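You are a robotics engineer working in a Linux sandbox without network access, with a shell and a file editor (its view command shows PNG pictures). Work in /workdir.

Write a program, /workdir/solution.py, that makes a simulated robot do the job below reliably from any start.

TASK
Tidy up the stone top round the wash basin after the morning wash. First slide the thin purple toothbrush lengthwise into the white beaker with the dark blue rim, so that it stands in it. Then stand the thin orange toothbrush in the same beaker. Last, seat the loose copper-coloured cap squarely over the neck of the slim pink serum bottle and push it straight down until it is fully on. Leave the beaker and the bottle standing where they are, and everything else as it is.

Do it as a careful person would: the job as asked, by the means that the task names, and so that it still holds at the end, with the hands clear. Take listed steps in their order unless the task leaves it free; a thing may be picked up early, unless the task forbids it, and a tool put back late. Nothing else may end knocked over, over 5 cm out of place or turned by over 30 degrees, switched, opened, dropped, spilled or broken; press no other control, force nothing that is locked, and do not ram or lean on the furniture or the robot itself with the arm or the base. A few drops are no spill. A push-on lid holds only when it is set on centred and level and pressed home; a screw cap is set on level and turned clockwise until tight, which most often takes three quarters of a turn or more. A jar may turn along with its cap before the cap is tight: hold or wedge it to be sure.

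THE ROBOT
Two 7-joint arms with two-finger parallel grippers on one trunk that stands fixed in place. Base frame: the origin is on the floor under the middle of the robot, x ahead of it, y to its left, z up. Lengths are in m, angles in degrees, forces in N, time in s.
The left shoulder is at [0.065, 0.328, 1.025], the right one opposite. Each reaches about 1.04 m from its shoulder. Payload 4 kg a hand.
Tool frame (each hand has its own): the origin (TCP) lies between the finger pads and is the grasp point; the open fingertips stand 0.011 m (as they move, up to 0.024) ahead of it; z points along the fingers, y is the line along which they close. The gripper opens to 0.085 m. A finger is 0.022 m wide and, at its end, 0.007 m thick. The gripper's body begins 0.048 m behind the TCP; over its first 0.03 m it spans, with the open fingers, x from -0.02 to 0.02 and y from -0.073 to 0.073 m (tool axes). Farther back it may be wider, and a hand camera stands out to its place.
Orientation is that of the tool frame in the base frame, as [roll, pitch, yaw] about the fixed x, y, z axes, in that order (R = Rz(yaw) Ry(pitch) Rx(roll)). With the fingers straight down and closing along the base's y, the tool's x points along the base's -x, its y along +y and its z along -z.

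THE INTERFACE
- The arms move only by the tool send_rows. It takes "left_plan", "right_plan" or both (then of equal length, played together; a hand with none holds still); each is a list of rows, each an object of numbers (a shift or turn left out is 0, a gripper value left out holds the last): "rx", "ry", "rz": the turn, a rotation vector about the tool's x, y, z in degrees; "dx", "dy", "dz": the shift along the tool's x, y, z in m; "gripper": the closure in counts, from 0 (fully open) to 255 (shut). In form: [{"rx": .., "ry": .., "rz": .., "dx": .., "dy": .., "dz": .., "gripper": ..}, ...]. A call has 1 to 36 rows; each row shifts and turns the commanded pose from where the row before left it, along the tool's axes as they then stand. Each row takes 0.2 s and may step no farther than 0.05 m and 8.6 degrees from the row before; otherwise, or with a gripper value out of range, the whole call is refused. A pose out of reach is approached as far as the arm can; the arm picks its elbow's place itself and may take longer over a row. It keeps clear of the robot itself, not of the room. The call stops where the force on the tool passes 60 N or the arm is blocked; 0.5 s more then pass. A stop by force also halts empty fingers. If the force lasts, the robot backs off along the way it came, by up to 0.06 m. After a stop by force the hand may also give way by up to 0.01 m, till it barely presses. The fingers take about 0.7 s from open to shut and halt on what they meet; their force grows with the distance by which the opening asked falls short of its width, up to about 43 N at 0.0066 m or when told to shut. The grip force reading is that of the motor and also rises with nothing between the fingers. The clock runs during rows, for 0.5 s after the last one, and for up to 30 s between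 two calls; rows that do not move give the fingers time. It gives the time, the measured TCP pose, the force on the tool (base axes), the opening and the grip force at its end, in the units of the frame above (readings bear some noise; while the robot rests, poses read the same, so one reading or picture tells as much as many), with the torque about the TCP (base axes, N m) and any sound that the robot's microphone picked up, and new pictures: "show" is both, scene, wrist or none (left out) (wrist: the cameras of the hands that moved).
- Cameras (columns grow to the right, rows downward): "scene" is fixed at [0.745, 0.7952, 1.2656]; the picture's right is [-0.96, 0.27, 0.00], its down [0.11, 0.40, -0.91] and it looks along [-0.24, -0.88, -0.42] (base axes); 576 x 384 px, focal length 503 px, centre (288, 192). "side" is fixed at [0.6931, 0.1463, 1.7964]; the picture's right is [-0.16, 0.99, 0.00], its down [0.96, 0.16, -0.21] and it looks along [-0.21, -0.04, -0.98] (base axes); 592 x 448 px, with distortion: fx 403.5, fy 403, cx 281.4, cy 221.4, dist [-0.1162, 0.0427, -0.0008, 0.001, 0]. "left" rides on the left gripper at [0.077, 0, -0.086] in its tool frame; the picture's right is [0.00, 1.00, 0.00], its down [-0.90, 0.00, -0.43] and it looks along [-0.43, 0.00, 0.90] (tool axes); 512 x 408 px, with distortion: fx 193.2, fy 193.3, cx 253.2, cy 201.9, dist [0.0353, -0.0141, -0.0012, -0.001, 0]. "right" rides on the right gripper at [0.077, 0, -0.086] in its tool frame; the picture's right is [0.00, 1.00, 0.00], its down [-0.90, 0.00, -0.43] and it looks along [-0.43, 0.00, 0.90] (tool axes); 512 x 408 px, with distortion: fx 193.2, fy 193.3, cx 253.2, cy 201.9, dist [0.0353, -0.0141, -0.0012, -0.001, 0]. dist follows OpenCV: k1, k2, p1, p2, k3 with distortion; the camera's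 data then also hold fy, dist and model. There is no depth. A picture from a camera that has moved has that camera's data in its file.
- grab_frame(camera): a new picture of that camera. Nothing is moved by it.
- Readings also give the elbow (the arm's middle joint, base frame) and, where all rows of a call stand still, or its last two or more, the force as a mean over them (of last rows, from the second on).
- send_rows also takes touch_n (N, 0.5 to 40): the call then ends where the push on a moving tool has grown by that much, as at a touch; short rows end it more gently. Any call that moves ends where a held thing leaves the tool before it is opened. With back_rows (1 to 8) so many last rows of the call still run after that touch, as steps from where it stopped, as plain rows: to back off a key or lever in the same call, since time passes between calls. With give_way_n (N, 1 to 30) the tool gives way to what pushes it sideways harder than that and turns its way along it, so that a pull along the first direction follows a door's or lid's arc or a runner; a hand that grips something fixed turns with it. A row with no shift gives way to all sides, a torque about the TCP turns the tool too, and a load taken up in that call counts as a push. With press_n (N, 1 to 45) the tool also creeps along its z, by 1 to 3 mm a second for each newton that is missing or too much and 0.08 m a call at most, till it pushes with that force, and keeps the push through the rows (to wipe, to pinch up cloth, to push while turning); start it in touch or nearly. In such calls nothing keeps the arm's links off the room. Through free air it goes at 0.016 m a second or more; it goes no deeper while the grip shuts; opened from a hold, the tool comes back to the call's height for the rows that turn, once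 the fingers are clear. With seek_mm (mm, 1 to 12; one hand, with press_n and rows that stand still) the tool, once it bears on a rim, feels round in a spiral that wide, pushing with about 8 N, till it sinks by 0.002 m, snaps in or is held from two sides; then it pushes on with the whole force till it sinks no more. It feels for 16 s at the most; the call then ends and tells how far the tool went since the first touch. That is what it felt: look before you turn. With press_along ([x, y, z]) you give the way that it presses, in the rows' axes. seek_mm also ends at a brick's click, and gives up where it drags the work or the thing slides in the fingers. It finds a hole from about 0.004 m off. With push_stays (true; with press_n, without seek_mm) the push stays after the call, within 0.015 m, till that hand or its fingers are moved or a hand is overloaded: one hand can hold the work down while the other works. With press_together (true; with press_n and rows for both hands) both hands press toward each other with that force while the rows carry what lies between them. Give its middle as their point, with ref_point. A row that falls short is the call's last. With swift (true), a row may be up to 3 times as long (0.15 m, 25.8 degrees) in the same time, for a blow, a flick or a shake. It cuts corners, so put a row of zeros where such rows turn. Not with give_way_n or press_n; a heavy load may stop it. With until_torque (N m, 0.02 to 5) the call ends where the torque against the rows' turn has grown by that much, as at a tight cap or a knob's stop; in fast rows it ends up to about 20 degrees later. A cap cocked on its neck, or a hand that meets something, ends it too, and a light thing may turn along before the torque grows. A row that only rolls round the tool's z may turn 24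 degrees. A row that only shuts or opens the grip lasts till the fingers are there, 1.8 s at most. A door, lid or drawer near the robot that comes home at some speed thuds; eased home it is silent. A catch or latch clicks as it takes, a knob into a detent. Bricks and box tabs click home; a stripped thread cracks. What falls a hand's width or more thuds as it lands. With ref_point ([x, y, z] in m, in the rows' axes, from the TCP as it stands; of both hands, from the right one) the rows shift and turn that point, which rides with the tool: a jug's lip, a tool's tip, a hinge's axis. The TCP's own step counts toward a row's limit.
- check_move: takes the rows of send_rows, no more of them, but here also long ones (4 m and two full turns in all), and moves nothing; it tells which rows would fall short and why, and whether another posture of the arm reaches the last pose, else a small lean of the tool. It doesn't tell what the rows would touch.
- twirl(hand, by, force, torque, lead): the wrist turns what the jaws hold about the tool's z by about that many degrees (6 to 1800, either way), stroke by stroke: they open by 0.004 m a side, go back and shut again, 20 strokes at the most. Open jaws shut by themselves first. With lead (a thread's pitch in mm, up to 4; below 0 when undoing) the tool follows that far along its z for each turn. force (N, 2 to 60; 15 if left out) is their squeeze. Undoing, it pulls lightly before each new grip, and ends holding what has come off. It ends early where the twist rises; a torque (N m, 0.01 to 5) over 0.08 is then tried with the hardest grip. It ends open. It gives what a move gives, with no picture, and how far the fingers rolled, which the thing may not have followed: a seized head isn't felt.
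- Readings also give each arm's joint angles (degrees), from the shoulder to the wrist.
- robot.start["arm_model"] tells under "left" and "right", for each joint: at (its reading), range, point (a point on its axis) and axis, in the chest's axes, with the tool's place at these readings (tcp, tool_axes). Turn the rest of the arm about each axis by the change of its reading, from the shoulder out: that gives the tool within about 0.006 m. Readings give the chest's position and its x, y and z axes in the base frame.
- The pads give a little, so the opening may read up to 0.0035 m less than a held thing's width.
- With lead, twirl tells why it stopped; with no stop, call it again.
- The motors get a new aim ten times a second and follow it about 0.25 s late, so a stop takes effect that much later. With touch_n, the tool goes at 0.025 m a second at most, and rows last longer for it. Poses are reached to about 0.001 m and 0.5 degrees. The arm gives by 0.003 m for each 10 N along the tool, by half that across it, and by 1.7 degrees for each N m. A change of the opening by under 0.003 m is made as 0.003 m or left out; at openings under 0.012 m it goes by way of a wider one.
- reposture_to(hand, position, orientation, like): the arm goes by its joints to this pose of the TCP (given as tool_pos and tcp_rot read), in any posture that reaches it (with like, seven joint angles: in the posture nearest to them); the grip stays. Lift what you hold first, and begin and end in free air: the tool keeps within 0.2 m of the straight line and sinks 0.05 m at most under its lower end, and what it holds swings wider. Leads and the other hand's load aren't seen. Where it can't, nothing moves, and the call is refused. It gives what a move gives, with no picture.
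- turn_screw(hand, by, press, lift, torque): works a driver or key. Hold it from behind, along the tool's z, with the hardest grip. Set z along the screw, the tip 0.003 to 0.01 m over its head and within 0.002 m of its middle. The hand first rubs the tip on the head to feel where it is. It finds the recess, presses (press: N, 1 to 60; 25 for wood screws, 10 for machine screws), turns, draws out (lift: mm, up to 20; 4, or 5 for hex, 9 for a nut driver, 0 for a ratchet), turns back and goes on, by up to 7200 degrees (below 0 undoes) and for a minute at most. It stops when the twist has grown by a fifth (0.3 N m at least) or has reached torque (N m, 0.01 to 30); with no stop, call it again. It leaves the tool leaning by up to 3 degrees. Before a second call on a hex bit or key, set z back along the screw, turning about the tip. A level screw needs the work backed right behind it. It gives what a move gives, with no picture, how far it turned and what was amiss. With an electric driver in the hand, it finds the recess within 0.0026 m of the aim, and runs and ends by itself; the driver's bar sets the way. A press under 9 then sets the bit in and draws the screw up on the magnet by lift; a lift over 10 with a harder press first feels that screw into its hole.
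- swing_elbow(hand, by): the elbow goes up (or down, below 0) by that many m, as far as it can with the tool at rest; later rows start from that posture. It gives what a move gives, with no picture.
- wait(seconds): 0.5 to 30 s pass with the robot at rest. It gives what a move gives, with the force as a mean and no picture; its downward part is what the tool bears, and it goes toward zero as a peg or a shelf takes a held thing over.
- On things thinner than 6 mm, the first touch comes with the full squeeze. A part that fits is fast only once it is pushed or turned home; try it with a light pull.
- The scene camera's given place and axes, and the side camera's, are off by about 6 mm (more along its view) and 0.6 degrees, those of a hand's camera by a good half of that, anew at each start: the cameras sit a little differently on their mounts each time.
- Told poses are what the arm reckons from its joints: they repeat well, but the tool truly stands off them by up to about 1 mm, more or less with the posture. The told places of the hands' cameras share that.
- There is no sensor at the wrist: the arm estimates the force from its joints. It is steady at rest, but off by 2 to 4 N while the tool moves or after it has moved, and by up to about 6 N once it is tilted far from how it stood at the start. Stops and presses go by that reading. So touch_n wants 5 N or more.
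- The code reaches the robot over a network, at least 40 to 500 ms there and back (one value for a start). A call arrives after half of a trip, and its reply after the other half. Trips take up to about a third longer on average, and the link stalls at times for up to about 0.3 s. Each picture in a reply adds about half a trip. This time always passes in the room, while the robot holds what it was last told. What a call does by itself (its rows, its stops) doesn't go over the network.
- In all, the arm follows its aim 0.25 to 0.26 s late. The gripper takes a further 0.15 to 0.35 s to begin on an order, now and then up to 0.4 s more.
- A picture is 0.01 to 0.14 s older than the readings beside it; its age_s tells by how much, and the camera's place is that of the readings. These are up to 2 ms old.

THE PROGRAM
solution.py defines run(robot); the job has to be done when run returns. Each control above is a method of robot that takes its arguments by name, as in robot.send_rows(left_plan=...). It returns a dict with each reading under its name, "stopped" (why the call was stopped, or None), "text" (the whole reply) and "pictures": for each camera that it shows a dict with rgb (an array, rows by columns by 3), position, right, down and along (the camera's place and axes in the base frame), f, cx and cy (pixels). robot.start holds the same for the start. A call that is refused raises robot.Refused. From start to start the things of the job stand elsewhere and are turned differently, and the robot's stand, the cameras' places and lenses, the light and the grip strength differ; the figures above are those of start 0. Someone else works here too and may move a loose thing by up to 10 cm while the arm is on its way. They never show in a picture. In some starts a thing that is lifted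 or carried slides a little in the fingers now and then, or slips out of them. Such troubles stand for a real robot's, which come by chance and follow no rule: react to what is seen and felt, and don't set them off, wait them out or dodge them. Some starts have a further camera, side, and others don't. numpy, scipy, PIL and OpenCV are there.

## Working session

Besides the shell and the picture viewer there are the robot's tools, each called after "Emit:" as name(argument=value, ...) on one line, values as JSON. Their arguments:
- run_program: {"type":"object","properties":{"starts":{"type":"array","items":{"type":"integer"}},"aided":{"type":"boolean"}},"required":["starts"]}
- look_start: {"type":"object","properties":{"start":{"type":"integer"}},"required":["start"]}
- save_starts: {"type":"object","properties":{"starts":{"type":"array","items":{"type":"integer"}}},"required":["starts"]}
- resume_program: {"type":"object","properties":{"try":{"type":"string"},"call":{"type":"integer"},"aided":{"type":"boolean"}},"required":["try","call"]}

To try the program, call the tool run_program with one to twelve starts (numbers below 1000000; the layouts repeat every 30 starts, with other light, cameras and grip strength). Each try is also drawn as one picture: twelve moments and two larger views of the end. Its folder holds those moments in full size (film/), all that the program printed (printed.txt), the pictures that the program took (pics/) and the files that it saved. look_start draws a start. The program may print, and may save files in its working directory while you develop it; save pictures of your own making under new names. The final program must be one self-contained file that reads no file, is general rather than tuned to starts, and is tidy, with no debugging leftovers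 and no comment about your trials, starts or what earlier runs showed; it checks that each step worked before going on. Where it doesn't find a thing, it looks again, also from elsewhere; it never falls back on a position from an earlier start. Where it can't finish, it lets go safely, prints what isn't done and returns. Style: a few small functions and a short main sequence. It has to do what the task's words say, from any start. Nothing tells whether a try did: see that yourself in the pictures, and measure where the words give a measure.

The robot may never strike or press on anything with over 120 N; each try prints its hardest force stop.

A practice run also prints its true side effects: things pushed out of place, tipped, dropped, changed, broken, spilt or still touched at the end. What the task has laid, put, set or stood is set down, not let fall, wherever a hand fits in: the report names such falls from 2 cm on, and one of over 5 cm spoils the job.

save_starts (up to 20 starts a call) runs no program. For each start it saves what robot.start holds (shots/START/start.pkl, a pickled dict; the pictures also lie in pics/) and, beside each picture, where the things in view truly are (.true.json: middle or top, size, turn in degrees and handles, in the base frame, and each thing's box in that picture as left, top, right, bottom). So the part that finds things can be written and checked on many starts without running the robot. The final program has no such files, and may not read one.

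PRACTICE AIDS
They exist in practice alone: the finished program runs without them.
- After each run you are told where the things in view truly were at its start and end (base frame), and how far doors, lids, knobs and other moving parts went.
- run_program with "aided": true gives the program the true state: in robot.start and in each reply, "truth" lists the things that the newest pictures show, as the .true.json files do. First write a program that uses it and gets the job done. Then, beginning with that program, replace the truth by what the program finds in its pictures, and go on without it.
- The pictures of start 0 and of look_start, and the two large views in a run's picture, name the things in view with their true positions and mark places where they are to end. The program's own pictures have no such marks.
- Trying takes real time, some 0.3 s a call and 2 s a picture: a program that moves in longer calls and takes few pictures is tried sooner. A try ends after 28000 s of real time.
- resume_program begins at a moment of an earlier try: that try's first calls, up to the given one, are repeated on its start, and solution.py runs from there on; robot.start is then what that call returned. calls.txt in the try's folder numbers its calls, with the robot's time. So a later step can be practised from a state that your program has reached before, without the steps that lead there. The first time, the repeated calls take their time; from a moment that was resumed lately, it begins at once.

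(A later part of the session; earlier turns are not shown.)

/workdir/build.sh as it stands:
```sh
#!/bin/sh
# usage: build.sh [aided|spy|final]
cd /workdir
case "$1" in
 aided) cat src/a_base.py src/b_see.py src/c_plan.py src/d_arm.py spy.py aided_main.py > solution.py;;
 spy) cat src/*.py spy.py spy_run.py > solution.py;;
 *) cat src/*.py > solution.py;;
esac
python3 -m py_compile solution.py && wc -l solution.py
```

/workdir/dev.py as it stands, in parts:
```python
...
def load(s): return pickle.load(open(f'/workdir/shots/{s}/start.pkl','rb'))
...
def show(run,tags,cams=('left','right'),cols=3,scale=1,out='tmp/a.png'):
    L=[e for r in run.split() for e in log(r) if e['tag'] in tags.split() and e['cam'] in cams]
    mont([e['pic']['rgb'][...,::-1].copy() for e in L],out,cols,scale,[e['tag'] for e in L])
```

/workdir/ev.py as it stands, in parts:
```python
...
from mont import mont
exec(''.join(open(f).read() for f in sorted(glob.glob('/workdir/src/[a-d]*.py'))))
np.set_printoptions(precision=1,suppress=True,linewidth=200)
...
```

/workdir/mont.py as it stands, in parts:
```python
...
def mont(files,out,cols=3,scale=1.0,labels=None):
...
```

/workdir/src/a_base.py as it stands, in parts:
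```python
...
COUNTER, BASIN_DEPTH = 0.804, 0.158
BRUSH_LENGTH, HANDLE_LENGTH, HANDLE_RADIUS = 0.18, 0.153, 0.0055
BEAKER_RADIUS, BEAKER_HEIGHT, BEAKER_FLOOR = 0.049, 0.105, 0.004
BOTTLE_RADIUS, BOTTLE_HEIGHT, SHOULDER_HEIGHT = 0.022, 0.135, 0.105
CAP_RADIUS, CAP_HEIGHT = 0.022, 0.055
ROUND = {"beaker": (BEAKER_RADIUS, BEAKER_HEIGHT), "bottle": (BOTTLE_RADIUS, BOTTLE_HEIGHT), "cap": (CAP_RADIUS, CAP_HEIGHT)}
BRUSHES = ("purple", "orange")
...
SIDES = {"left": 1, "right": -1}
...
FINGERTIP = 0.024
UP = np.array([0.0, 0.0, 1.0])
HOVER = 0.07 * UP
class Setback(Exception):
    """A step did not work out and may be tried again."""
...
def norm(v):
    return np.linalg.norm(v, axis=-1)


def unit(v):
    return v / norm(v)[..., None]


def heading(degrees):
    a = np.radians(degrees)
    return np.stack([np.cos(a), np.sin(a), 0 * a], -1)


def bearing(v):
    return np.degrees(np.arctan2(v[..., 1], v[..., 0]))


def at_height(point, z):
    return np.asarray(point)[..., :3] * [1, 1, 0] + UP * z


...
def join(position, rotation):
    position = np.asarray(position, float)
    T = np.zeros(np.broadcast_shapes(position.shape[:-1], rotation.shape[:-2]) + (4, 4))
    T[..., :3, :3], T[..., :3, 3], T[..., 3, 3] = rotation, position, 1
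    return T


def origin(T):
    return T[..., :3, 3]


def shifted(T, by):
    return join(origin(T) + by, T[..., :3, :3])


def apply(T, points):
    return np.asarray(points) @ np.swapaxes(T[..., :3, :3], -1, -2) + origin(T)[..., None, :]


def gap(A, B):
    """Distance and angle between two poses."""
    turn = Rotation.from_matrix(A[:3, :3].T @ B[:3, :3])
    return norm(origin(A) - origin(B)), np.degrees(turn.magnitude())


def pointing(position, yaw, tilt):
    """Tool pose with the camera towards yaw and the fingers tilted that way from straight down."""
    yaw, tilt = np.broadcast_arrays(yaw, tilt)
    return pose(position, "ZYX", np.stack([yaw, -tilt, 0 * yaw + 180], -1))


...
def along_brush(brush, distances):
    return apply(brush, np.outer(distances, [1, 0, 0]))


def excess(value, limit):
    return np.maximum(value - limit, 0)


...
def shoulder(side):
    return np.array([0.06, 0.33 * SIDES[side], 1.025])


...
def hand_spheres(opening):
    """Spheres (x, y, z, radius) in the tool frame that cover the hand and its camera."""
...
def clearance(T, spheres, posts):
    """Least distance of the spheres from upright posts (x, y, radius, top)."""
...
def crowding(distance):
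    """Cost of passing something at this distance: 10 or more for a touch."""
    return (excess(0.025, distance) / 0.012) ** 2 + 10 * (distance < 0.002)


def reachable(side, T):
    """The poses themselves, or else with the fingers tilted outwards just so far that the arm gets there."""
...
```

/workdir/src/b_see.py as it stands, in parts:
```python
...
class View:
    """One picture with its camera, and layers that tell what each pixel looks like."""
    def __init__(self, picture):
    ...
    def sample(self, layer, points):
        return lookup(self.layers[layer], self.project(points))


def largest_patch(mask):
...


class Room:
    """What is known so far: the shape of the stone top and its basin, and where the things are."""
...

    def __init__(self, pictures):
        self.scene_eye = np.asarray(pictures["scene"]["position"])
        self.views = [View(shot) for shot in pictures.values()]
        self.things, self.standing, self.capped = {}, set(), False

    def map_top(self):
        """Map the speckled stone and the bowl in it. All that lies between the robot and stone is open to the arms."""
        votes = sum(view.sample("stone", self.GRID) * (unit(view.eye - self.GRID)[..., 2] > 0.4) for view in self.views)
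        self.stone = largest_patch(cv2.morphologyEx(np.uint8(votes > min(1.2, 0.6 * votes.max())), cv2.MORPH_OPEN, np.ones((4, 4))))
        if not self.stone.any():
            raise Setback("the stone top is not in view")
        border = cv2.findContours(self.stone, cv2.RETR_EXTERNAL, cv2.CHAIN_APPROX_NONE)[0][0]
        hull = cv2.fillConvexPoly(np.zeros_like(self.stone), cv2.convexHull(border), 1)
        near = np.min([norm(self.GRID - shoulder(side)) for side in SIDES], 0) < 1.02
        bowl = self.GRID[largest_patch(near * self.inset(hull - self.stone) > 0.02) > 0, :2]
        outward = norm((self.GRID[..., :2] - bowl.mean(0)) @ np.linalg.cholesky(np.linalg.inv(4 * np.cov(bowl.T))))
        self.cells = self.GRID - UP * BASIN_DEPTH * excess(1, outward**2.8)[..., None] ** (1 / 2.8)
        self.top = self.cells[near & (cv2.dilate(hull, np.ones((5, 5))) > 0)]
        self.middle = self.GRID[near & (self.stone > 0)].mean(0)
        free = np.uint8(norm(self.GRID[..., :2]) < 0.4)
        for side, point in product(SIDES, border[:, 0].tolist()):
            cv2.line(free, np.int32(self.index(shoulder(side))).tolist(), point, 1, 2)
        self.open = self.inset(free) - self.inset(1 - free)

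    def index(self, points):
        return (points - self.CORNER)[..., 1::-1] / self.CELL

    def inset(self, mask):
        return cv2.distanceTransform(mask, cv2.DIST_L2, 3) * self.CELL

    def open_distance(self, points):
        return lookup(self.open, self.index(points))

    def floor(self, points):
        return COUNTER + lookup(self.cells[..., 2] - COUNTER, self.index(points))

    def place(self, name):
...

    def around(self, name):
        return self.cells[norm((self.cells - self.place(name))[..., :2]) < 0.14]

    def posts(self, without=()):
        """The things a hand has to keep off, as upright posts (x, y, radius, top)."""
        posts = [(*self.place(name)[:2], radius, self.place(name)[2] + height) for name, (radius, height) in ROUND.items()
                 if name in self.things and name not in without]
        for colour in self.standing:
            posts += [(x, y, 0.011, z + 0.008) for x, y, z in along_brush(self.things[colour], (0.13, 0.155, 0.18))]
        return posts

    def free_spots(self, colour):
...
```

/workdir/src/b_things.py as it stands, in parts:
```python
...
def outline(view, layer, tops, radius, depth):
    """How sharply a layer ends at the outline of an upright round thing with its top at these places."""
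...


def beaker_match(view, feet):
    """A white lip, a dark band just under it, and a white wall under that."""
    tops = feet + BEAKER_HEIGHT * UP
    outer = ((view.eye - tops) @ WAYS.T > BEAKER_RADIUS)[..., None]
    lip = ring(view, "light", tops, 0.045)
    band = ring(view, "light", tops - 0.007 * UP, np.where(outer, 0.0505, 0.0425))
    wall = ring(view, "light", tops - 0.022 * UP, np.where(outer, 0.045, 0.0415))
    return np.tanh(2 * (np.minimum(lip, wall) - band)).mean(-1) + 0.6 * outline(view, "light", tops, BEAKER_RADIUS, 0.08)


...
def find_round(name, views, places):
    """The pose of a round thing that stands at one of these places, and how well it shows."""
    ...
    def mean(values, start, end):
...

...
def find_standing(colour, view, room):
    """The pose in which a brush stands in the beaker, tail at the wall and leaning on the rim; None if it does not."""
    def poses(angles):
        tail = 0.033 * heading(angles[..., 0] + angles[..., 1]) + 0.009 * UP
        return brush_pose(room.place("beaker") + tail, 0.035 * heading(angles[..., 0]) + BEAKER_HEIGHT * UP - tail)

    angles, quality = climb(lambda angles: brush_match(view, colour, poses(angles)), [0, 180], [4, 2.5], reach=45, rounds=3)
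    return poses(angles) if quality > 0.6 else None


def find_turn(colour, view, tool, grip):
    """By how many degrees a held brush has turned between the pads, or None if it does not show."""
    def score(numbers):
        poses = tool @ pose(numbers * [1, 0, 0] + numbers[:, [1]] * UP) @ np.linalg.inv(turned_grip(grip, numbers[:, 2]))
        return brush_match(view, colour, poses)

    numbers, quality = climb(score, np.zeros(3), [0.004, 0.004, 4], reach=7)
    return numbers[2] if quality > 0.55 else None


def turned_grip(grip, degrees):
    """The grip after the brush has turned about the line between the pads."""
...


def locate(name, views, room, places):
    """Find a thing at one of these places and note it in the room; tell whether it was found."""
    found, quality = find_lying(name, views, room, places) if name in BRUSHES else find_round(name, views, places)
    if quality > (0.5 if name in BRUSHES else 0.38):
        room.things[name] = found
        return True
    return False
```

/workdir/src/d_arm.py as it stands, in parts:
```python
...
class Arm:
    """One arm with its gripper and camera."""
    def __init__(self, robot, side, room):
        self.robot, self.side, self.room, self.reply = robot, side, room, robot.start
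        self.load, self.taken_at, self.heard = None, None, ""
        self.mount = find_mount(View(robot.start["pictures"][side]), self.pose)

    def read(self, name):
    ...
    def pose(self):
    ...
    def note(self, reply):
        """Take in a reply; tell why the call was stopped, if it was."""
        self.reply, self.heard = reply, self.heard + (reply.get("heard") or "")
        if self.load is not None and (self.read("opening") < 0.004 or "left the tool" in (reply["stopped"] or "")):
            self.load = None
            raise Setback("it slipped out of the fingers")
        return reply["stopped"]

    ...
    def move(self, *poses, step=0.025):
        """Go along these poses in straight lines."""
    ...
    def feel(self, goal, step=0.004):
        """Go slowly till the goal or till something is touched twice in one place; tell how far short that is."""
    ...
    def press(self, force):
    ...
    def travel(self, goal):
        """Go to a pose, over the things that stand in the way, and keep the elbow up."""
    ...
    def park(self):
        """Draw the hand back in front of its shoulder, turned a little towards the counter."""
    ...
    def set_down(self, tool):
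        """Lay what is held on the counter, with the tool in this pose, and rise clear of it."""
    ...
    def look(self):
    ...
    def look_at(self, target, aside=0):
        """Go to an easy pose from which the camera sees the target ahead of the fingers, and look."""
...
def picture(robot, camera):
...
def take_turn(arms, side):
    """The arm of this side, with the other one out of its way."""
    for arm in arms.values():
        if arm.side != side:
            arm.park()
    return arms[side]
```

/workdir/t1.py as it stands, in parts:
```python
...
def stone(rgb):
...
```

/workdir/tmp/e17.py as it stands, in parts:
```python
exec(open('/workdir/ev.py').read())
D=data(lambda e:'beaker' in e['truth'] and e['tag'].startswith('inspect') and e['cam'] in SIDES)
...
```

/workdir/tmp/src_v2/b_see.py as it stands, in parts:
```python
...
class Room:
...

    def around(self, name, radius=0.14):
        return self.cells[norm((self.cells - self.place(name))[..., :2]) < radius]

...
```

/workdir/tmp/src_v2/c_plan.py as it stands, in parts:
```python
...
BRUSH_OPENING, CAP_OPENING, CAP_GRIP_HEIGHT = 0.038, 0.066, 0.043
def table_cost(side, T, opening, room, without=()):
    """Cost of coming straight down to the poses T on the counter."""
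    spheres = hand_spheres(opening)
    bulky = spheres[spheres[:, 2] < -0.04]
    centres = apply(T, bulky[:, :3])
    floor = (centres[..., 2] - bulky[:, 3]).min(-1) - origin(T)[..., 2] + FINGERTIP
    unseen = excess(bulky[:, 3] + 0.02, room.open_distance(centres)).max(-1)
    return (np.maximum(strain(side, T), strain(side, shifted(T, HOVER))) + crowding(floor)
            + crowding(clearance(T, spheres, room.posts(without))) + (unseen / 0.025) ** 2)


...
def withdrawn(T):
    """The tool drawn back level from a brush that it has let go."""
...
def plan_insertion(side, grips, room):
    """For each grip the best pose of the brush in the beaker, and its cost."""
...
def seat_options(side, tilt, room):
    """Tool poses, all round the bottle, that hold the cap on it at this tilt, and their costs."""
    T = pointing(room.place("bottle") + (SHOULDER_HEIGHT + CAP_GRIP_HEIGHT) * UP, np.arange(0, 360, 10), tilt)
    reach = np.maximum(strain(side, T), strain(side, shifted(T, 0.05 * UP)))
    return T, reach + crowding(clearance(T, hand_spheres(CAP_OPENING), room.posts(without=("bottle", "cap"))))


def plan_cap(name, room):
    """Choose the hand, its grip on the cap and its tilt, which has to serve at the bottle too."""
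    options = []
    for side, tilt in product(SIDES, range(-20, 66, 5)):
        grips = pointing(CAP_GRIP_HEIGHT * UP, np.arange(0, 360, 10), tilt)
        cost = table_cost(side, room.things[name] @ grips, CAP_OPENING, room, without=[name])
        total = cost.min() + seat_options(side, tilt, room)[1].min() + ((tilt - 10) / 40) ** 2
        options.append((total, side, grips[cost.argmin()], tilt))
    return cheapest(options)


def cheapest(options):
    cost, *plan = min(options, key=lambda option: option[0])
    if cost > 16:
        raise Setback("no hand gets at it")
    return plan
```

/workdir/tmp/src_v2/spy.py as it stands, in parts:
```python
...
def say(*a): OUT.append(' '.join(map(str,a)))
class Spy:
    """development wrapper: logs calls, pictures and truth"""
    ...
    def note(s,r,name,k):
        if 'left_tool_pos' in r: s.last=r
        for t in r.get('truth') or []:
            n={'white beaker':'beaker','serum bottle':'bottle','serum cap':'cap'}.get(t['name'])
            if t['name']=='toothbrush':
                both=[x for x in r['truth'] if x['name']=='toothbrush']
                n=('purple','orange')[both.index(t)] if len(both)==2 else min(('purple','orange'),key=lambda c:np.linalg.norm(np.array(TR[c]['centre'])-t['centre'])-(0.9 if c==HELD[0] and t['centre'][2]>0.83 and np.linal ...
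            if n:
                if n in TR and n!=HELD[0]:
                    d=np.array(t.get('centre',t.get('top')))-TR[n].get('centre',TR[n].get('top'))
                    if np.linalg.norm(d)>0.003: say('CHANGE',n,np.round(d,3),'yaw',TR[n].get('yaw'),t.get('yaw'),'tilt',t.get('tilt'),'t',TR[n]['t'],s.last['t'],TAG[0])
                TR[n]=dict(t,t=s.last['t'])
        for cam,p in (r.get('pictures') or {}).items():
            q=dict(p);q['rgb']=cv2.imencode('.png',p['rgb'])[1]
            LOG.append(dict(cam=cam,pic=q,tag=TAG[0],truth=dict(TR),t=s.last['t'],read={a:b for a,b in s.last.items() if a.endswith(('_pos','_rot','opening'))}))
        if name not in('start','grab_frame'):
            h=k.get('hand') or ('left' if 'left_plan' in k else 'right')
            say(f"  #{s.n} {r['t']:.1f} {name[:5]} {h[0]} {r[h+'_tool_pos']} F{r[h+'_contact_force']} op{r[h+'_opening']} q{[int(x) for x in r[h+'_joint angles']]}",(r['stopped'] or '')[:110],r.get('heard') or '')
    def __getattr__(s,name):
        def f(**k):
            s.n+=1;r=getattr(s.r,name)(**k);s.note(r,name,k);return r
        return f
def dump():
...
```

View /workdir/tmp/a.png

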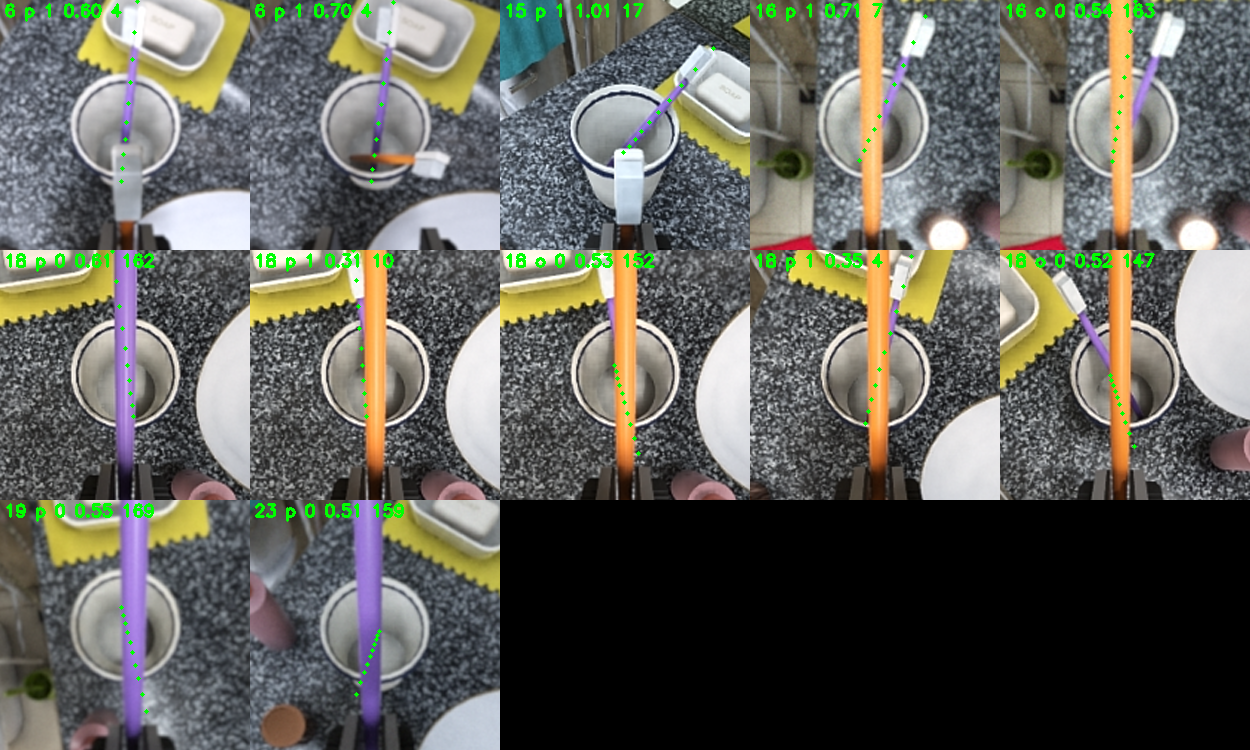

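```bash
cd /workdir; sed -i 's/return poses(angles) if quality > 0.6 else None/return poses(angles) if quality > 0.5 else None/' src/b_things.py; for d in runs/009* runs/010* runs/011*; do python3 - $d <<'E'
import sys,re
L=open(sys.argv[1]+'/trace.txt').read().split('\n');n=0;out=[]
for i,l in enumerate(L):
    if l.startswith('PICKED'): n+=1;p=l;j=i
    if 'left the tool' in l:
        out.append(f'   pick{n} {p} | '+' > '.join(' '.join(x.split()[1:2]+x.split()[4:7]) for x in L[j-1:i+1] if x.startswith('  #'))+' '+l[l.find('stopped'):][:18])
    if l.startswith('CHANGE') and 'look_again' in l: out.append('   '+l)
print(sys.argv[1][9:],' '.join(l.split()[1][0]+l.split()[2][0]+('R' if 'relay' in l else '') for l in L if l.startswith('PICKED')));[print(o) for o in out]
E
done
```

```text
start0 plR pl ol cl
start1 pl orR ol cl
start10 pl pl or or cl
   pick1 PICKED purple left None | 41.8 [0.5422, 0.1678, 0.8287] > 43.1 [0.5424, 0.1678, 0.898] stopped in row 4 (
   pick3 PICKED orange right None | 130.9 [0.5646, -0.1786, 0.8284] > 132.2 [0.5646, -0.1791, 0.8988] stopped in row 5 (
start11 pr or cl
start12 pl ol cl
start13 pl or cl
start14 pl or cl
start2 pl pl ol cl
   pick1 PICKED purple left None | 34.6 [0.4803, 0.4024, 0.829] > 36.6 [0.4801, 0.4028, 0.8984] stopped in row 5 (
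start4 pl or cl
start5 pl ol cl
start6 pl or cl
start7 pl or
   pick2 PICKED orange right None | 117.2 [0.5284, -0.3914, 0.8309] > 119.6 [0.528, -0.391, 0.9009] > 122.3 [0.6098, -0.1978, 0.9428] stopped in row 9 (
start8 pr or cl
start9 pl ol cl
start15 pl or cl
start16 pl orR ol cl cl cl
start17 pl ol ol cl
   pick2 PICKED orange left None | 98.2 [0.7898, 0.1914, 0.8335] > 100.6 [0.7901, 0.1915, 0.9028] > 107.2 [0.4008, 0.7008, 1.0596] > 110.2 [0.4008, 0.7006, 1.1342] > 115.5 [0.476, 0.7829, 1.083] > 117.5 [0.4758, 0.7827, 1.0829] > 118.9 [0.4757, 0.783, 1.089] stopped in row 1 (
start18 pl ol cl
start19 pl or cl
start20 pl or or cl
   pick2 PICKED orange right None | 114.0 [0.5484, -0.2367, 0.8286] > 115.8 [0.5482, -0.2371, 0.8993] stopped in row 5 (
start21 pl orR ol cl
start22 pr
start23 pr or cl
start24 pr orR or
start25 pl ol ol cl
   pick2 PICKED orange left None | 98.4 [0.5613, -0.1486, 0.8314] > 100.2 [0.5611, -0.1482, 0.9006] stopped in row 5 (
start26 pl orR ol cl
```

```bash
cd /workdir; grep -n -A12 "^TURN" runs/010_start4/trace.txt | cut -c1-250 | head -30; for d in runs/009* runs/010* runs/011*; do python3 - $d <<'E'
import sys,re
L=open(sys.argv[1]+'/trace.txt').read().split('\n');out=[]
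for i,l in enumerate(L):
    if l.startswith('TURN'):
        M=[]
        for m in L[i+1:]:
            if m.startswith('TURN') or 'SETBACK' in m: M=None;break
            if m.startswith('  #'):
                if float(re.search(r'op([\d.]+)',m)[1])>0.02: break
                M.append(m)
        if M:
            z=[re.search(r'\[(.*?)\]',m)[1].split(', ')[2] for m in M];F=re.search(r'F\[(.*?)\]',M[-1])[1].split(', ')[2]
            out.append(' '.join(a[2:]+('T' if 'touch' in m or 'grown' in m or 'stopped' in m else '') for a,m in zip(z[1:],M[1:]))+' Fz'+F)
print(sys.argv[1][9:],' | '.join(out))
E
done
```

```text
29:TURN -3.0 tail-true [-4.1 -1.  -5.1]
30-  #24 57.1 send_ l [0.8931, 0.1975, 1.0733] F[-0.7, -0.7, 0.9] op0.0101 q[21, 47, 1, 70, 97, 34, -108]  
31-  #25 62.1 send_ l [0.8657, 0.1973, 0.9671] F[-0.8, -1.5, 0.1] op0.0101 q[23, 53, 2, 80, 116, 40, -134]  
32-  #26 65.7 send_ l [0.8601, 0.1977, 0.9501] F[-0.5, -1.6, 0.8] op0.0101 q[23, 54, 1, 82, 119, 41, -137] stopped in row 15 (left hand): the force on the tool changed by as much as was asked; the commanded pose now l 
33-  #27 67.4 send_ l [0.8602, 0.1979, 0.9502] F[-0.6, -1.0, 0.8] op0.0101 q[23, 54, 1, 82, 119, 42, -138] stopped in row 6 (left hand): the force on the tool changed by as much as was asked; the commanded pose now li 
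34-  #28 68.6 send_ l [0.8608, 0.1978, 0.95] F[-1.0, -1.0, 0.3] op0.038 q[23, 54, 1, 81, 118, 41, -136]  
35-  #29 70.8 send_ l [0.8177, 0.1845, 0.9496] F[0.0, -1.2, 0.7] op0.038 q[25, 51, 0, 89, 119, 46, -141]  
36-  #30 73.4 send_ l [0.8173, 0.1845, 1.1339] F[-0.9, -0.5, -0.5] op0.038 q[25, 35, 0, 80, 94, 39, -106]  
37-  #31 79.5 repos l [0.761, 0.2173, 1.1337] F[-0.4, -0.7, 0.9] op0.038 q[8, 40, 0, 37, 0, 77, 0]  
38-  #32 81.3 send_ l [0.7605, 0.2172, 1.047] F[-0.3, -0.7, 0.2] op0.038 q[8, 39, 0, 55, 0, 60, 0]  
39-LOCATE beaker 1 True [0.853 0.201 0.804] [ 4.9 -2.4]
40-STANDING purple (array([-0.024,  0.   ,  0.008]), array([0.46, 0.04, 0.89])) 4.0 [0.808, 0.965]
41-COST 2.8 right
--
60:TURN -11.0 tail-true [-1.5  0.4  0.5]
61-COST 0.6 
62-  #50 121.0 send_ r [0.8126, 0.2469, 1.0852] F[-1.4, 1.6, -2.9] op0.0101 q[36, 57, 7, 55, 35, -21, -27]  
63:TURN 0.5 tail-true [-0.5  0.8  0. ]
64-  #52 122.8 send_ r [0.8125, 0.2429, 1.0696] F[-0.6, 3.4, -3.0] op0.0101 q[37, 58, 9, 57, 31, -25, -25]  
65-  #53 128.5 send_ r [0.8124, 0.215, 0.9646] F[-1.9, 0.2, -3.3] op0.0101 q[37, 66, 13, 63, 22, -38, -18]  
66-  #54 132.7 send_ r [0.8109, 0.2078, 0.9421] F[-1.7, 1.3, -1.8] op0.0101 q[36, 68, 12, 64, 22, -41, -17] stopped in row 18 (right hand): the force on the tool changed by as much as was asked; the commanded pose now  
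67-  #55 134.3 send_ r [0.8122, 0.2081, 0.942] F[-2.3, 2.8, -1.5] op0.0101 q[36, 67, 12, 64, 21, -40, -16] stopped in row 5 (right hand): the force on the tool changed by as much as was asked; the commanded pose now l 
68-  #56 136.5 send_ r [0.8122, 0.2083, 0.9413] F[-1.9, 1.8, -1.9] op0.038 q[36, 67, 12, 64, 22, -40, -16]  
69-  #57 138.7 send_ r [0.7794, 0.177, 0.9407] F[-0.6, 0.6, -1.6] op0.038 q[36, 63, 12, 76, 20, -47, -13]  
70-  #58 141.2 send_ r [0.7808, 0.1754, 1.1348] F[-0.1, 1.1, -2.7] op0.038 q[33, 45, 6, 72, 37, -27, -27]  
71-  #59 146.6 repos r [0.7434, 0.1305, 1.1333] F[-1.3, 2.6, -1.1] op0.038 q[33, 49, 0, 28, 0, 62, 0]  
72-  #60 148.6 send_ r [0.7422, 0.1299, 1.018] F[-2.9, 2.2, -1.2] op0.038 q[33, 48, 0, 50, 1, 41, 0]  
73-LOCATE beaker 1 True [0.848 0.202 0.804] [ 0.4 -1.3]
74-STANDING purple (array([-0.013,  0.012,  0.008]), array([ 0.33, -0.11,  0.94])) -3.0 [0.808, 0.965]
75-STANDING orange (array([-0.004, -0.002,  0.008]), array([-0.04,  0.26,  0.97])) 77.0 [0.808, 0.971]
start0 9673 943T 9429T Fz-0.3 | 966 9407T 9405T Fz-0.9
start1 9656 9413T 9413T Fz-1.7 | 9667 942T 942T Fz-0.9
start10 966 9418T 9418T Fz0.8 | 9634 9444T 9442T Fz0.1
start11 9676 9474T 9474T Fz-2.6 | 9655 9429T 9427T Fz-2.2
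start12 9666 9428T 9429T Fz-0.4 | 9665 9421T 9417T Fz0.2
start13 9671 9431T 9431T Fz-0.2 | 9642 9375 Fz8.0
start14 9666 945T 945T Fz0.3 | 9667 9463T 9463T Fz4.9
start2 967 945T 945T Fz-1.2 | 9664 9426T 9425T Fz1.1
start4 9671 9501T 9502T Fz0.8 | 9646 9421T 942T Fz-1.5
start5 9653 9444T 9445T Fz2.3 | 961 9401T 9401T Fz3.6
start6 966 9444T 9433T Fz-1.5 | 963 9396T 9395T Fz3.8
start7 9664 9467T 9466T Fz-1.7
start8 9661 9406T 9406T Fz2.9 | 9657 9389T 9386T Fz2.0
start9 9651 9419T 9418T Fz-2.9 | 9664 9465T 9465T Fz1.8
start15 9652 9474T 9474T Fz3.9 | 9627 9424T 9425T Fz-0.7
start16 9663 9429T 9428T Fz-3.0 | 9705 947T 947T Fz-4.0
start17 9663 9422T 9422T Fz0.3 | 9638 9383T 9383T Fz1.1
start18 9704 9478T 948T Fz1.0 | 9705 944T 9441T Fz0.6
start19 9659 9436T 9435T Fz0.4 | 9642 944T 9443T Fz2.4
start20 9669 9452T 9451T Fz3.9 | 9655 9483T 9483T Fz3.3
start21 9659 9413T 9412T Fz-0.3 | 9643 9409T 9409T Fz-2.2
start22 9671 9343 Fz3.4
start23 9668 9391T 9387 Fz3.2 | 9539 9341T 9341T Fz-1.5
start24 9657 9408T 9404T Fz1.5 | 9651 9307 Fz0.6
start25 9667 9472T 9471T Fz0.2 | 9671 947T 9467T Fz0.5
start26 9663 9422T 9422T Fz1.1 | 9657 9418T 9419T Fz0.3
```

```bash
cd /workdir; cat > src/e_job.py <<'E'


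# ---------------------------------------------------------------- the steps of the job

def survey(arms, room):
    """Look over the whole top and find the things; look from more places if one is missing."""
    room.map_top()
    arm, again = nearest(arms, room.middle), bool(room.things)
    ahead, middle, views = bearing(room.middle), room.middle, []
    for aside, turn in ((-0.15, 0), (0, 0), (0.15, 0), (0.12, 30), (-0.12, -30)):
        place = at_height(middle - 0.24 * heading(ahead) + aside * heading(ahead + 90), COUNTER + 0.33)
        arm.travel(reachable(arm.side, pointing(place, ahead + turn, 35)))
        views.append(arm.look())
        room.views.append(views[-1])
        if len(views) < 3:
            continue
        room.map_top()
        missing = [name for name in (ROUND if not room.capped else ["beaker"]) if not locate(name, views, room, room.top)]
        if again and "beaker" not in missing:
            inspect_beaker(nearest(arms, room.place("beaker")), room, BRUSHES)
            arm, again = nearest(arms, middle), False
        missing += [colour for colour in BRUSHES if colour not in room.standing and not locate(colour, views, room, room.top)]
        if not missing:
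            return
    raise Setback(f"not found: {', '.join(missing)}")
E
echo
```

```text
(no output)
```

```bash
cd /workdir; cat > src/e_job.py <<'E'


# ---------------------------------------------------------------- looking and taking

def survey(arms, room, attempt):
    """Look over the whole top and find the things; after a setback from more places, and into the beaker too."""
    room.map_top()
    arm, ahead, views = nearest(arms, room.middle), bearing(room.middle), []
    centre = at_height(room.middle - (0.24 - 0.02 * (attempt % 3)) * heading(ahead), COUNTER + 0.33)
    for aside, turn in [(-0.12, -30), (0.12, 30)] * (attempt > 0) + [(-0.15, 0), (0, 0), (0.15, 0)]:
        arm.travel(reachable(arm.side, pointing(centre + aside * heading(ahead + 90), ahead + turn, 35)))
        views.append(arm.look())
    room.views += views
    room.map_top()
    for name in ["beaker"] if room.capped else ROUND:
        if not locate(name, views, room, room.top):
            raise Setback(f"the {name} is not in view")
    if attempt:
        inspect_beaker(nearest(arms, room.place("beaker")), room, BRUSHES)
    for colour in BRUSHES:
        if colour not in room.standing and not locate(colour, views, room, room.top):
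            raise Setback(f"the {colour} brush is not in view")


def look_again(arm, room, name):
    """Find a thing anew near its last place, in a close picture; tell how far it is from there."""
    before = room.things[name]
    if not locate(name, [arm.look()], room, room.around(name)):
        return np.inf
    distance, angle = gap(before, room.things[name])
    return max(distance, angle / 700)


def inspect_beaker(arm, room, colours):
    """Find the beaker anew, and see which of these brushes stand in it; look from elsewhere if one that should is missed."""
    found, seen = False, set()
    for aside in (0, 40, -40):
        view = arm.look_at(room.place("beaker") + BEAKER_HEIGHT * UP, aside)
        if locate("beaker", [view], room, room.around("beaker")):
            found = True
            seen |= {colour for colour in set(colours) - seen if find_standing(colour, view, room)}
            if seen >= room.standing:
                break
    if not found:
        raise Setback("the beaker is not where it was")
    room.standing, lost = seen, room.standing - seen
    if lost:
        raise Setback(f"the {min(lost)} brush does not stand in the beaker")


def reach_for(arm, room, name, grip):
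    """Bring the open fingers down round a thing; if it has been moved, rise again and tell so."""
    arm.travel(shifted(room.things[name] @ grip, HOVER))
    moved = look_again(arm, room, name)
    if moved < 0.025:
        tool, slack = room.things[name] @ grip, 0.012 * (room.place(name)[2] < COUNTER - 0.03)  # the bowl's depth is felt
        arm.move(shifted(tool, 0.5 * HOVER))
        short = arm.feel(shifted(tool, -slack * UP))
        if look_again(arm, room, name) < 0.012 + slack and short < 0.005 + 2 * slack:
            return True
        arm.move(shifted(arm.pose, HOVER))
        moved = look_again(arm, room, name)
    if moved == np.inf:
        raise Setback(f"{name}: no longer in view")
    return False


def pick_up(arms, room, name, planner, opening, width):
    """Take a thing off the counter, following it if it has been moved; give the arm and the plan."""
    for _ in range(6):
        side, grip, rest = planner(name, room)
        arm = take_turn(arms, side)
        arm.grip(opening)
        if reach_for(arm, room, name, grip):
            break
    else:
        raise Setback(f"{name}: the hand does not get down to it")
    if abs(arm.grip(0) - width) > 0.005:
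        arm.grip(opening)
        raise Setback(f"{name}: the fingers missed it")
    inside = [[0, 0, CAP_HEIGHT / 2]] if name == "cap" else np.outer(np.linspace(0, BRUSH_LENGTH, 7), [1, 0, 0])
    arm.load = np.c_[apply(np.linalg.inv(grip), inside), np.full(len(inside), width / 2 + 0.013)]
    arm.taken_at = arm.pose
    del room.things[name]
    arm.move(shifted(arm.pose, HOVER))
    return arm, grip, rest


# ---------------------------------------------------------------- the brushes

def line_up(arm, room, colour, grip):
    """Hold the brush over the beaker, in line with its way in, allowing for any turn between the pads."""
    for _ in range(4):
        stands, costs = plan_insertion(arm.side, grip[None], room)
        stand = cheapest([(costs[0], stands[0])])[0]
        arm.travel(shifted(stand @ grip, 0.15 * stand[:3, 0]))
        turn = find_turn(colour, picture(arm.robot, "scene"), arm.pose, grip)
        grip = turned_grip(grip, turn)
        if abs(turn) < 4:
            return stand, grip
    raise Setback("the brush keeps turning in the fingers")


def slide_in(arm, room, colour, grip):
    """Slide the held brush lengthwise into the beaker, till its tail is felt to rest on the floor; give its pose."""
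    inspect_beaker(arm, room, room.standing)
    before = picture(arm.robot, "scene")
    stand, grip = line_up(arm, room, colour, grip)
    tool, axis = stand @ grip, stand[:3, 0]
    arm.move(shifted(tool, 0.135 * axis), step=0.01)
    arm.feel(shifted(tool, 0.025 * axis), step=0.005)
    short = arm.feel(shifted(tool, -0.02 * axis), step=0.002)
    if not 0.003 < short < 0.035 or has_moved("beaker", (before, picture(arm.robot, "scene")), room):
        arm.move(shifted(tool, 0.15 * axis), step=0.01)
        raise Setback("the brush does not come to rest in the beaker")
    return stand


def stand_brush(arms, room, colour):
    for _ in range(3):
        arm, grip, spot = pick_up(arms, room, colour, plan_brush, BRUSH_OPENING, 2 * HANDLE_RADIUS)
        if spot is None:
            break
        arm.set_down(spot @ grip)
        room.things[colour] = spot
    else:
        raise Setback("no hand can take the brush to the beaker")
    room.things[colour] = slide_in(arm, room, colour, grip)
    arm.grip(BRUSH_OPENING)
    arm.move(withdrawn(arm.pose), step=0.008)
    room.standing.add(colour)
    inspect_beaker(arm, room, room.standing)


# ---------------------------------------------------------------- the cap

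def sight_neck(arm, room, tilt):
    """From just short of the bottle, find its neck; give the tool pose that holds the cap fully on it."""
    for _ in range(3):
        seat, bottle = cheapest(seat_options(arm.side, tilt, room))[0], room.place("bottle")
        arm.travel(shifted(seat, 0.05 * UP - (0.06 + 0.0003 * abs(tilt - 20)) * np.cross(UP, seat[:3, 1])))
        if look_again(arm, room, "bottle") < 0.012:
            return shifted(seat, room.place("bottle") - bottle)
    raise Setback("the bottle is not where it was")


def slip_on(arm, seat):
    """Lower the cap over the neck; where it lands on top, lift it and try a little off, first the way it can slide."""
    clear = (BOTTLE_HEIGHT - SHOULDER_HEIGHT + 0.007) * UP
    hops = product((0, 0.003, -0.003, 0.006, -0.006), (0, 0.003, -0.003))
    for ahead, aside in sorted(hops, key=lambda hop: abs(hop[0]) + 2.5 * abs(hop[1])):
        aim = shifted(seat, ahead * np.cross(UP, seat[:3, 1]) + aside * seat[:3, 1])
        arm.move(shifted(aim, clear), step=0.008)
        short = arm.feel(shifted(aim, -0.01 * UP), step=0.002)
        if 0.002 < short < 0.02:
            return
        arm.move(shifted(aim, clear), step=0.008)
        if short < 0.02:
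            break
    raise Setback("the cap does not find the neck")


def push_home(arm, room):
    """Push straight down, harder each time, till the cap snaps on or the fingers slide; then ease off."""
    start = origin(arm.pose)[2]
    for force in (15, 25, 35, 45):
        arm.press(force)
        if room.snapped or origin(arm.pose)[2] < start - 0.008:
            break
    arm.press(6)


def seat_cap(arms, room):
    arm, _, tilt = pick_up(arms, room, "cap", plan_cap, CAP_OPENING, 2 * CAP_RADIUS)
    seat = sight_neck(arm, room, tilt)
    slip_on(arm, seat)
    arm.load, room.capped = None, True
    room.things["cap"] = shifted(room.things["bottle"], SHOULDER_HEIGHT * UP)
    push_home(arm, room)
    arm.grip(CAP_OPENING)
    arm.move(shifted(seat, 0.06 * UP), step=0.01)


def inspect_cap(arm, room):
    """See that the cap sits on the bottle, and where."""
    for aside in (0, 40, -40):
        view = arm.look_at(room.place("cap") + CAP_HEIGHT * UP, aside)
        if locate("cap", [view], room, room.around("bottle", 0.03) + SHOULDER_HEIGHT * UP):
            return
    raise Setback("the cap is not on the bottle")


def press_cap(arms, room):
    """Where the grip was too weak for it, push the cap home with the shut fingertips on its top."""
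    seat, side = cheapest([(cost + (tilt / 30) ** 2, T, side) for side, tilt in product(SIDES, range(0, 66, 5))
                           for cost, T in seat_options(side, tilt, room)])
    arm = take_turn(arms, side)
    arm.grip(0)
    tool = shifted(seat, room.place("cap") + CAP_HEIGHT * UP - apply(seat, [[-0.011 * (seat[2, 0] > 0.01), 0, FINGERTIP]])[0])
    arm.travel(shifted(tool, 0.02 * UP))
    if arm.feel(shifted(tool, -0.01 * UP), step=0.002) > 0.002:
        push_home(arm, room)
    arm.move(shifted(arm.pose, 0.05 * UP), step=0.01)
    if not room.snapped:
        raise Setback("the cap did not snap on")


# ---------------------------------------------------------------- the job

def let_go(arms):
    """Put back what a hand still holds."""
    for arm in arms.values():
        if arm.load is not None:
            arm.set_down(arm.taken_at)


def tidy_up(arms, room, attempt):
    """Do, in order, whatever is still to be done."""
    let_go(arms)
    survey(arms, room, attempt)
    for colour in BRUSHES:
        if colour not in room.standing:
            stand_brush(arms, room, colour)
    if not room.capped:
        seat_cap(arms, room)
    inspect_cap(nearest(arms, room.place("bottle")), room)
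    if not room.snapped:
        press_cap(arms, room)
    inspect_beaker(nearest(arms, room.place("beaker")), room, BRUSHES)


def stand_clear(arms):
    let_go(arms)
    for arm in arms.values():
        arm.park()


def succeeds(robot, step, *arguments):
    try:
        step(*arguments)
        return True
    except (Setback, robot.Refused) as trouble:
        print(f"Setback: {trouble}")
        return False


def run(robot):
    room = Room(robot.start["pictures"])
    arms = {side: Arm(robot, side, room) for side in SIDES}
    done = any(succeeds(robot, tidy_up, arms, room, attempt) for attempt in range(8))
    clear = any(succeeds(robot, stand_clear, arms) for _ in range(3))
    steps = {f"{colour} brush into the beaker": colour in room.standing for colour in BRUSHES}
    steps.update({"cap onto the bottle": room.snapped, "last check": done, "hands clear": clear})
    print("Done." if all(steps.values()) else "Not done: " + ", ".join(step for step in steps if not steps[step]))
E
python3 - <<'E'
def sub(f,*pairs):
    s=open('/workdir/src/'+f).read()
    for a,b in pairs:
        assert s.count(a)==1,(f,a,s.count(a))
        s=s.replace(a,b)
    open('/workdir/src/'+f,'w').write(s)
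sub('b_see.py',
('self.things, self.standing, self.capped = {}, set(), False','self.things, self.standing, self.capped, self.snapped = {}, set(), False, False\n        self.map_top()'),
('''        outward = norm((self.GRID[..., :2] - bowl.mean(0)) @ np.linalg.cholesky(np.linalg.inv(4 * np.cov(bowl.T))))
        self.cells = self.GRID - UP * BASIN_DEPTH * excess(1, outward**2.8)[..., None] ** (1 / 2.8)
''','''        spread, axes = np.linalg.eigh(np.cov(bowl.T))
        outward = norm((self.GRID[..., :2] - bowl.mean(0)) @ axes / (2 * np.sqrt(spread)))
        self.cells = self.GRID - UP * BASIN_DEPTH * excess(1, outward**2.4)[..., None] ** (1 / 2.4)
        self.tap = (*(bowl.mean(0) + 0.16 * axes[:, 0] * np.sign(axes[:, 0] @ bowl.mean(0))), 0.045, COUNTER + 0.12)
'''),
('''        if not self.stone.any():
            raise Setback("the stone top is not in view")
''',''),
('''    def around(self, name):
        return self.cells[norm((self.cells - self.place(name))[..., :2]) < 0.14]''','''    def around(self, name, radius=0.14):
        return self.cells[norm((self.cells - self.place(name))[..., :2]) < radius]'''),
('        return posts\n','        return posts + [self.tap]\n'),
)
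sub('b_things.py',
('return np.tanh(2 * (np.minimum(lip, wall) - band)).mean(-1) + 0.6 * outline(','return 0.85 * np.tanh(2 * (np.minimum(lip, wall) - band)).mean(-1) + 0.5 * outline('),
('"""The pose in which a brush stands in the beaker, tail at the wall and leaning on the rim; None if it does not."""','"""Whether a brush stands in the beaker, tail at the wall and leaning on the rim; if so, note its pose."""'),
('    return poses(angles) if quality > 0.5 else None','    if quality > 0.5:\n        room.things[colour] = poses(angles)\n    return quality > 0.5'),
('has turned between the pads, or None if it does not show."""','has turned between the pads; 0 if it does not show."""'),
('return numbers[2] if quality > 0.55 else None','return numbers[2] * (quality > 0.55)'),
('''        room.things[name] = found
        return True
    return False
''','''        room.things[name] = found
        return True
    return False


def has_moved(name, views, room):
    """Whether two pictures of one fixed camera both show a round thing well, but in different places."""
    (first, first_quality), (second, second_quality) = (find_round(name, [view], room.around(name)) for view in views)
    return min(first_quality, second_quality) > 0.45 and gap(first, second)[0] > 0.035
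'''))
sub('c_plan.py',
('floor = (centres[..., 2] - bulky[:, 3]).min(-1) - origin(T)[..., 2] + FINGERTIP','floor = (centres[..., 2] - bulky[:, 3] - room.floor(centres)).min(-1)'),
('''"""Tool poses, all round the bottle, that hold the cap on it at this tilt, and their costs."""''','''"""Costs and tool poses, all round the bottle, that hold the cap on it at this tilt."""'''),
('''    return T, reach + crowding(clearance(T, hand_spheres(CAP_OPENING), room.posts(without=("bottle", "cap"))))''','''    return list(zip(reach + crowding(clearance(T, hand_spheres(CAP_OPENING), room.posts(without=("bottle", "cap")))), T))'''),
('seat_options(side, tilt, room)[1].min()','min(seat[0] for seat in seat_options(side, tilt, room))'),
('''        raise Setback("no hand gets at it")''','''        raise Setback("no hand gets there")'''),
)
sub('d_arm.py',
('self.load, self.taken_at, self.heard = None, None, ""','self.load, self.taken_at = None, None'),
('''self.reply, self.heard = reply, self.heard + (reply.get("heard") or "")''','''self.reply = reply
        self.room.snapped |= self.room.cap_on_its_way and "snap" in (reply.get("heard") or "")'''.replace("self.room.cap_on_its_way and ","")),
('''    return arms[side]
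''','''    return arms[side]


def nearest(arms, point):
    return take_turn(arms, min(SIDES, key=lambda side: norm(point - shoulder(side))))
'''))
sub('e_job.py',('''    room.map_top()
    arm, ahead''','''    arm, ahead'''))
E
grep -n "heard" runs/01[01]*/trace.txt | head -3; grep -oh -E " (snap|thud|click|[a-z]+)$" runs/01[01]*/trace.txt | sort | uniq -c | sort -rn | head
```

```text
     61  left
     25  right
     21  snap
     10  orange
      9  fingers
      5  purple
      4  relay
      4  neck
      2  was
      2  thud
```

```bash
cd /workdir; cat > sub.py <<'E'
def sub(f,*pairs):
    s=open('/workdir/src/'+f).read()
    for a,b in pairs:
        assert s.count(a)==1,(f,a,s.count(a))
        s=s.replace(a,b)
    open('/workdir/src/'+f,'w').write(s)
E
python3 - <<'E'
from sub import sub
s=open('src/b_see.py').read()
a=s.index('    def __init__(self, pictures):');b=s.index('    def index(self')
s=s[:a]+'''    def __init__(self, pictures):
        self.scene_eye = np.asarray(pictures["scene"]["position"])
        self.views = [View(shot) for shot in pictures.values()]
        self.middle, self.fixtures = np.array([0.6, 0, COUNTER]), []
        self.things, self.standing, self.capped, self.snapped = {}, set(), False, False
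        self.map_top()

    def map_top(self):
        """Map the speckled stone and the bowl in it; tell whether both were in view."""
        votes = sum(view.sample("stone", self.GRID) * (unit(view.eye - self.GRID)[..., 2] > 0.4) for view in self.views)
        stone = largest_patch(cv2.morphologyEx(np.uint8(votes > min(1.2, 0.6 * votes.max())), cv2.MORPH_OPEN, np.ones((4, 4))))
        near = np.min([norm(self.GRID - shoulder(side)) for side in SIDES], 0) < 1.02
        if (near * stone).sum() < 200:
            return False
        border = cv2.findContours(stone, cv2.RETR_EXTERNAL, cv2.CHAIN_APPROX_NONE)[0][0]
        hull = cv2.fillConvexPoly(np.zeros_like(stone), cv2.convexHull(border), 1)
        bowl = self.GRID[largest_patch(near * self.inset(hull - stone) > 0.02) > 0, :2]
        if len(bowl) < 50:
            return False
        self.map_bowl(bowl)
        self.stone, self.middle = stone, self.GRID[near & (stone > 0)].mean(0)
        self.top = self.cells[near & (cv2.dilate(hull, np.ones((5, 5))) > 0)]
        free = np.uint8(norm(self.GRID[..., :2]) < 0.4)
        for side, point in product(SIDES, border[:, 0].tolist()):  # all between the robot and the stone is open to the arms
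            cv2.line(free, np.int32(self.index(shoulder(side))).tolist(), point, 1, 2)
        self.open = self.inset(free) - self.inset(1 - free)
        return True

    def map_bowl(self, points):
        """Sink an oval bowl into the top where these points are; its tap stands on the far side."""
        centre, (spread, axes) = points.mean(0), np.linalg.eigh(np.cov(points.T))
        outward = norm((self.GRID[..., :2] - centre) @ axes / (2 * np.sqrt(spread)))
        self.cells = self.GRID - UP * BASIN_DEPTH * excess(1, outward**2.4)[..., None] ** (1 / 2.4)
        self.fixtures = [(*(centre + 0.16 * axes[:, 0] * np.sign(axes[:, 0] @ centre)), 0.045, COUNTER + 0.12)]

'''+s[b:]
s=s.replace('return posts + [self.tap]','return posts + self.fixtures')
open('src/b_see.py','w').write(s)
sub('e_job.py',('''    room.map_top()
    for name''','''    if not room.map_top():
        raise Setback("the stone top and its basin are not in view")
    for name'''))
E
cat > spy_run.py <<'E'

def _wrap(name,show=None):
    f=globals()[name]
    def g(*a,**k):
        old=TAG[0]
        if not show or name in('sight_neck','pick_up'): TAG[0]=name+':'+next((x for x in a if isinstance(x,str)),'')
        try: r=f(*a,**k)
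        except Setback as e:
            if not getattr(e,'said',0): say('SETBACK',name,e);e.said=1
            raise
        finally: TAG[0]=old
        if show: show(r,*a)
        return r
    globals()[name]=g
def _tp(n): t=TR[n];return np.array(t.get('centre',t.get('top')))
Q=[0]
def _q(r,*a): Q[0]=round(float(r[1]),2)
_wrap('find_round',_q);_wrap('find_lying',_q)
def _loc(r,name,views,room,places):
    say('LOCATE',name,len(views),r,'q',Q[0],np.round(room.place(name),3) if r else '',np.round((room.place(name)-_tp(name))[:2 if name in ROUND else 3]*1000,1) if r and name in TR else '')
def _pick(r,arms,room,name,*a): HELD[0]=name;say('PICKED',name,r[0].side,'relay' if isinstance(r[2],np.ndarray) else r[2])
for n in('survey','look_again','inspect_beaker','inspect_cap','press_cap','line_up','slide_in','slip_on','push_home','stand_brush','seat_cap','let_go','stand_clear'): _wrap(n)
_wrap('locate',_loc);_wrap('pick_up',_pick)
_wrap('find_turn',lambda r,c,v,tool,grip:say('TURN',r,'tail-true',np.round((np.array(TR[c]['centre'])-along_brush(tool@np.linalg.inv(turned_grip(grip,r or 0)),[0.09])[0])*1000,1) if c in TR else ''))
_wrap('find_standing',lambda r,c,v,room:say('STANDING',c,r and (np.round(origin(room.things[c])-room.place('beaker'),3),np.round(room.things[c][:3,0],2)),TR.get(c,{}).get('yaw'),TR.get(c,{}).get('foot_top_z')))
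_wrap('sight_neck',lambda r,arm,room,tilt:say('SIGHT err',np.round((origin(r)+_tp('cap')-origin(arm.pose)-_tp('bottle'))[:2]*1000,1) if 'cap' in TR else '','tilt',tilt,TR.get('cap',{}).get('tilt')))
def _mv(r,name,views,room):
    (a,qa),(b,qb)=(find_round(name,[v],room.around(name)) for v in views);say('MOVED',r,round(float(qa),2),round(float(qb),2),round(gap(a,b)[0]*1000))
_wrap('has_moved',_mv)
_cheap=cheapest
def cheapest(o):
    o=list(o);b=min(o,key=lambda x:x[0]);say('COST',round(float(b[0]),1),b[1] if isinstance(b[1],str) else '');return _cheap(o)
_run=run
def run(robot):
    try: _run(Spy(robot))
    finally: dump()
E
python3 - <<'E'
s=open('/workdir/spy.py').read()
s=s.replace("s.n+=1;r=getattr(s.r,name)(**k);s.note(r,name,k);return r","""s.n+=1
            try: r=getattr(s.r,name)(**k)
            except s.Refused as e: say('REFUSED',name,str(e)[:400],k if name!='send_rows' else '');raise
            s.note(r,name,k);return r""").replace("(r['stopped'] or '')[:110]","(r['stopped'] or '').replace('the force on the tool changed by as much as was asked','TOUCH').split('; the commanded')[0][:110]")
open('/workdir/spy.py','w').write(s)
E
./build.sh spy
cat > tmp/e18.py <<'E'
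exec(open('/workdir/ev.py').read())
ims=[];lab=[]
for s in range(40):
    st=dev.load(s);P={k:v for k,v in st['pictures'].items() if k!='side'}
    room=Room(P);ok=room.map_top()
    if not ok: print(s,'fail');continue
    im=np.zeros((190,300,3),np.uint8);im[...,0]=room.stone*120;im[...,2]=(COUNTER-room.cells[...,2])*1600;im[...,1]=(room.open>0)*50
    cv2.circle(im,np.int32(room.index(np.array([*room.fixtures[0][:2],0]))).tolist(),5,(0,255,255),1);cv2.circle(im,np.int32(room.index(room.middle)).tolist(),2,(255,255,255),-1)
    ims.append(im[::-1,::-1][:,50:250].copy());lab.append(str(s))
mont(ims,'/workdir/tmp/a.png',8,0.85,lab)
E
python3 tmp/e18.py
```

```text
1115 solution.py
24 fail
```

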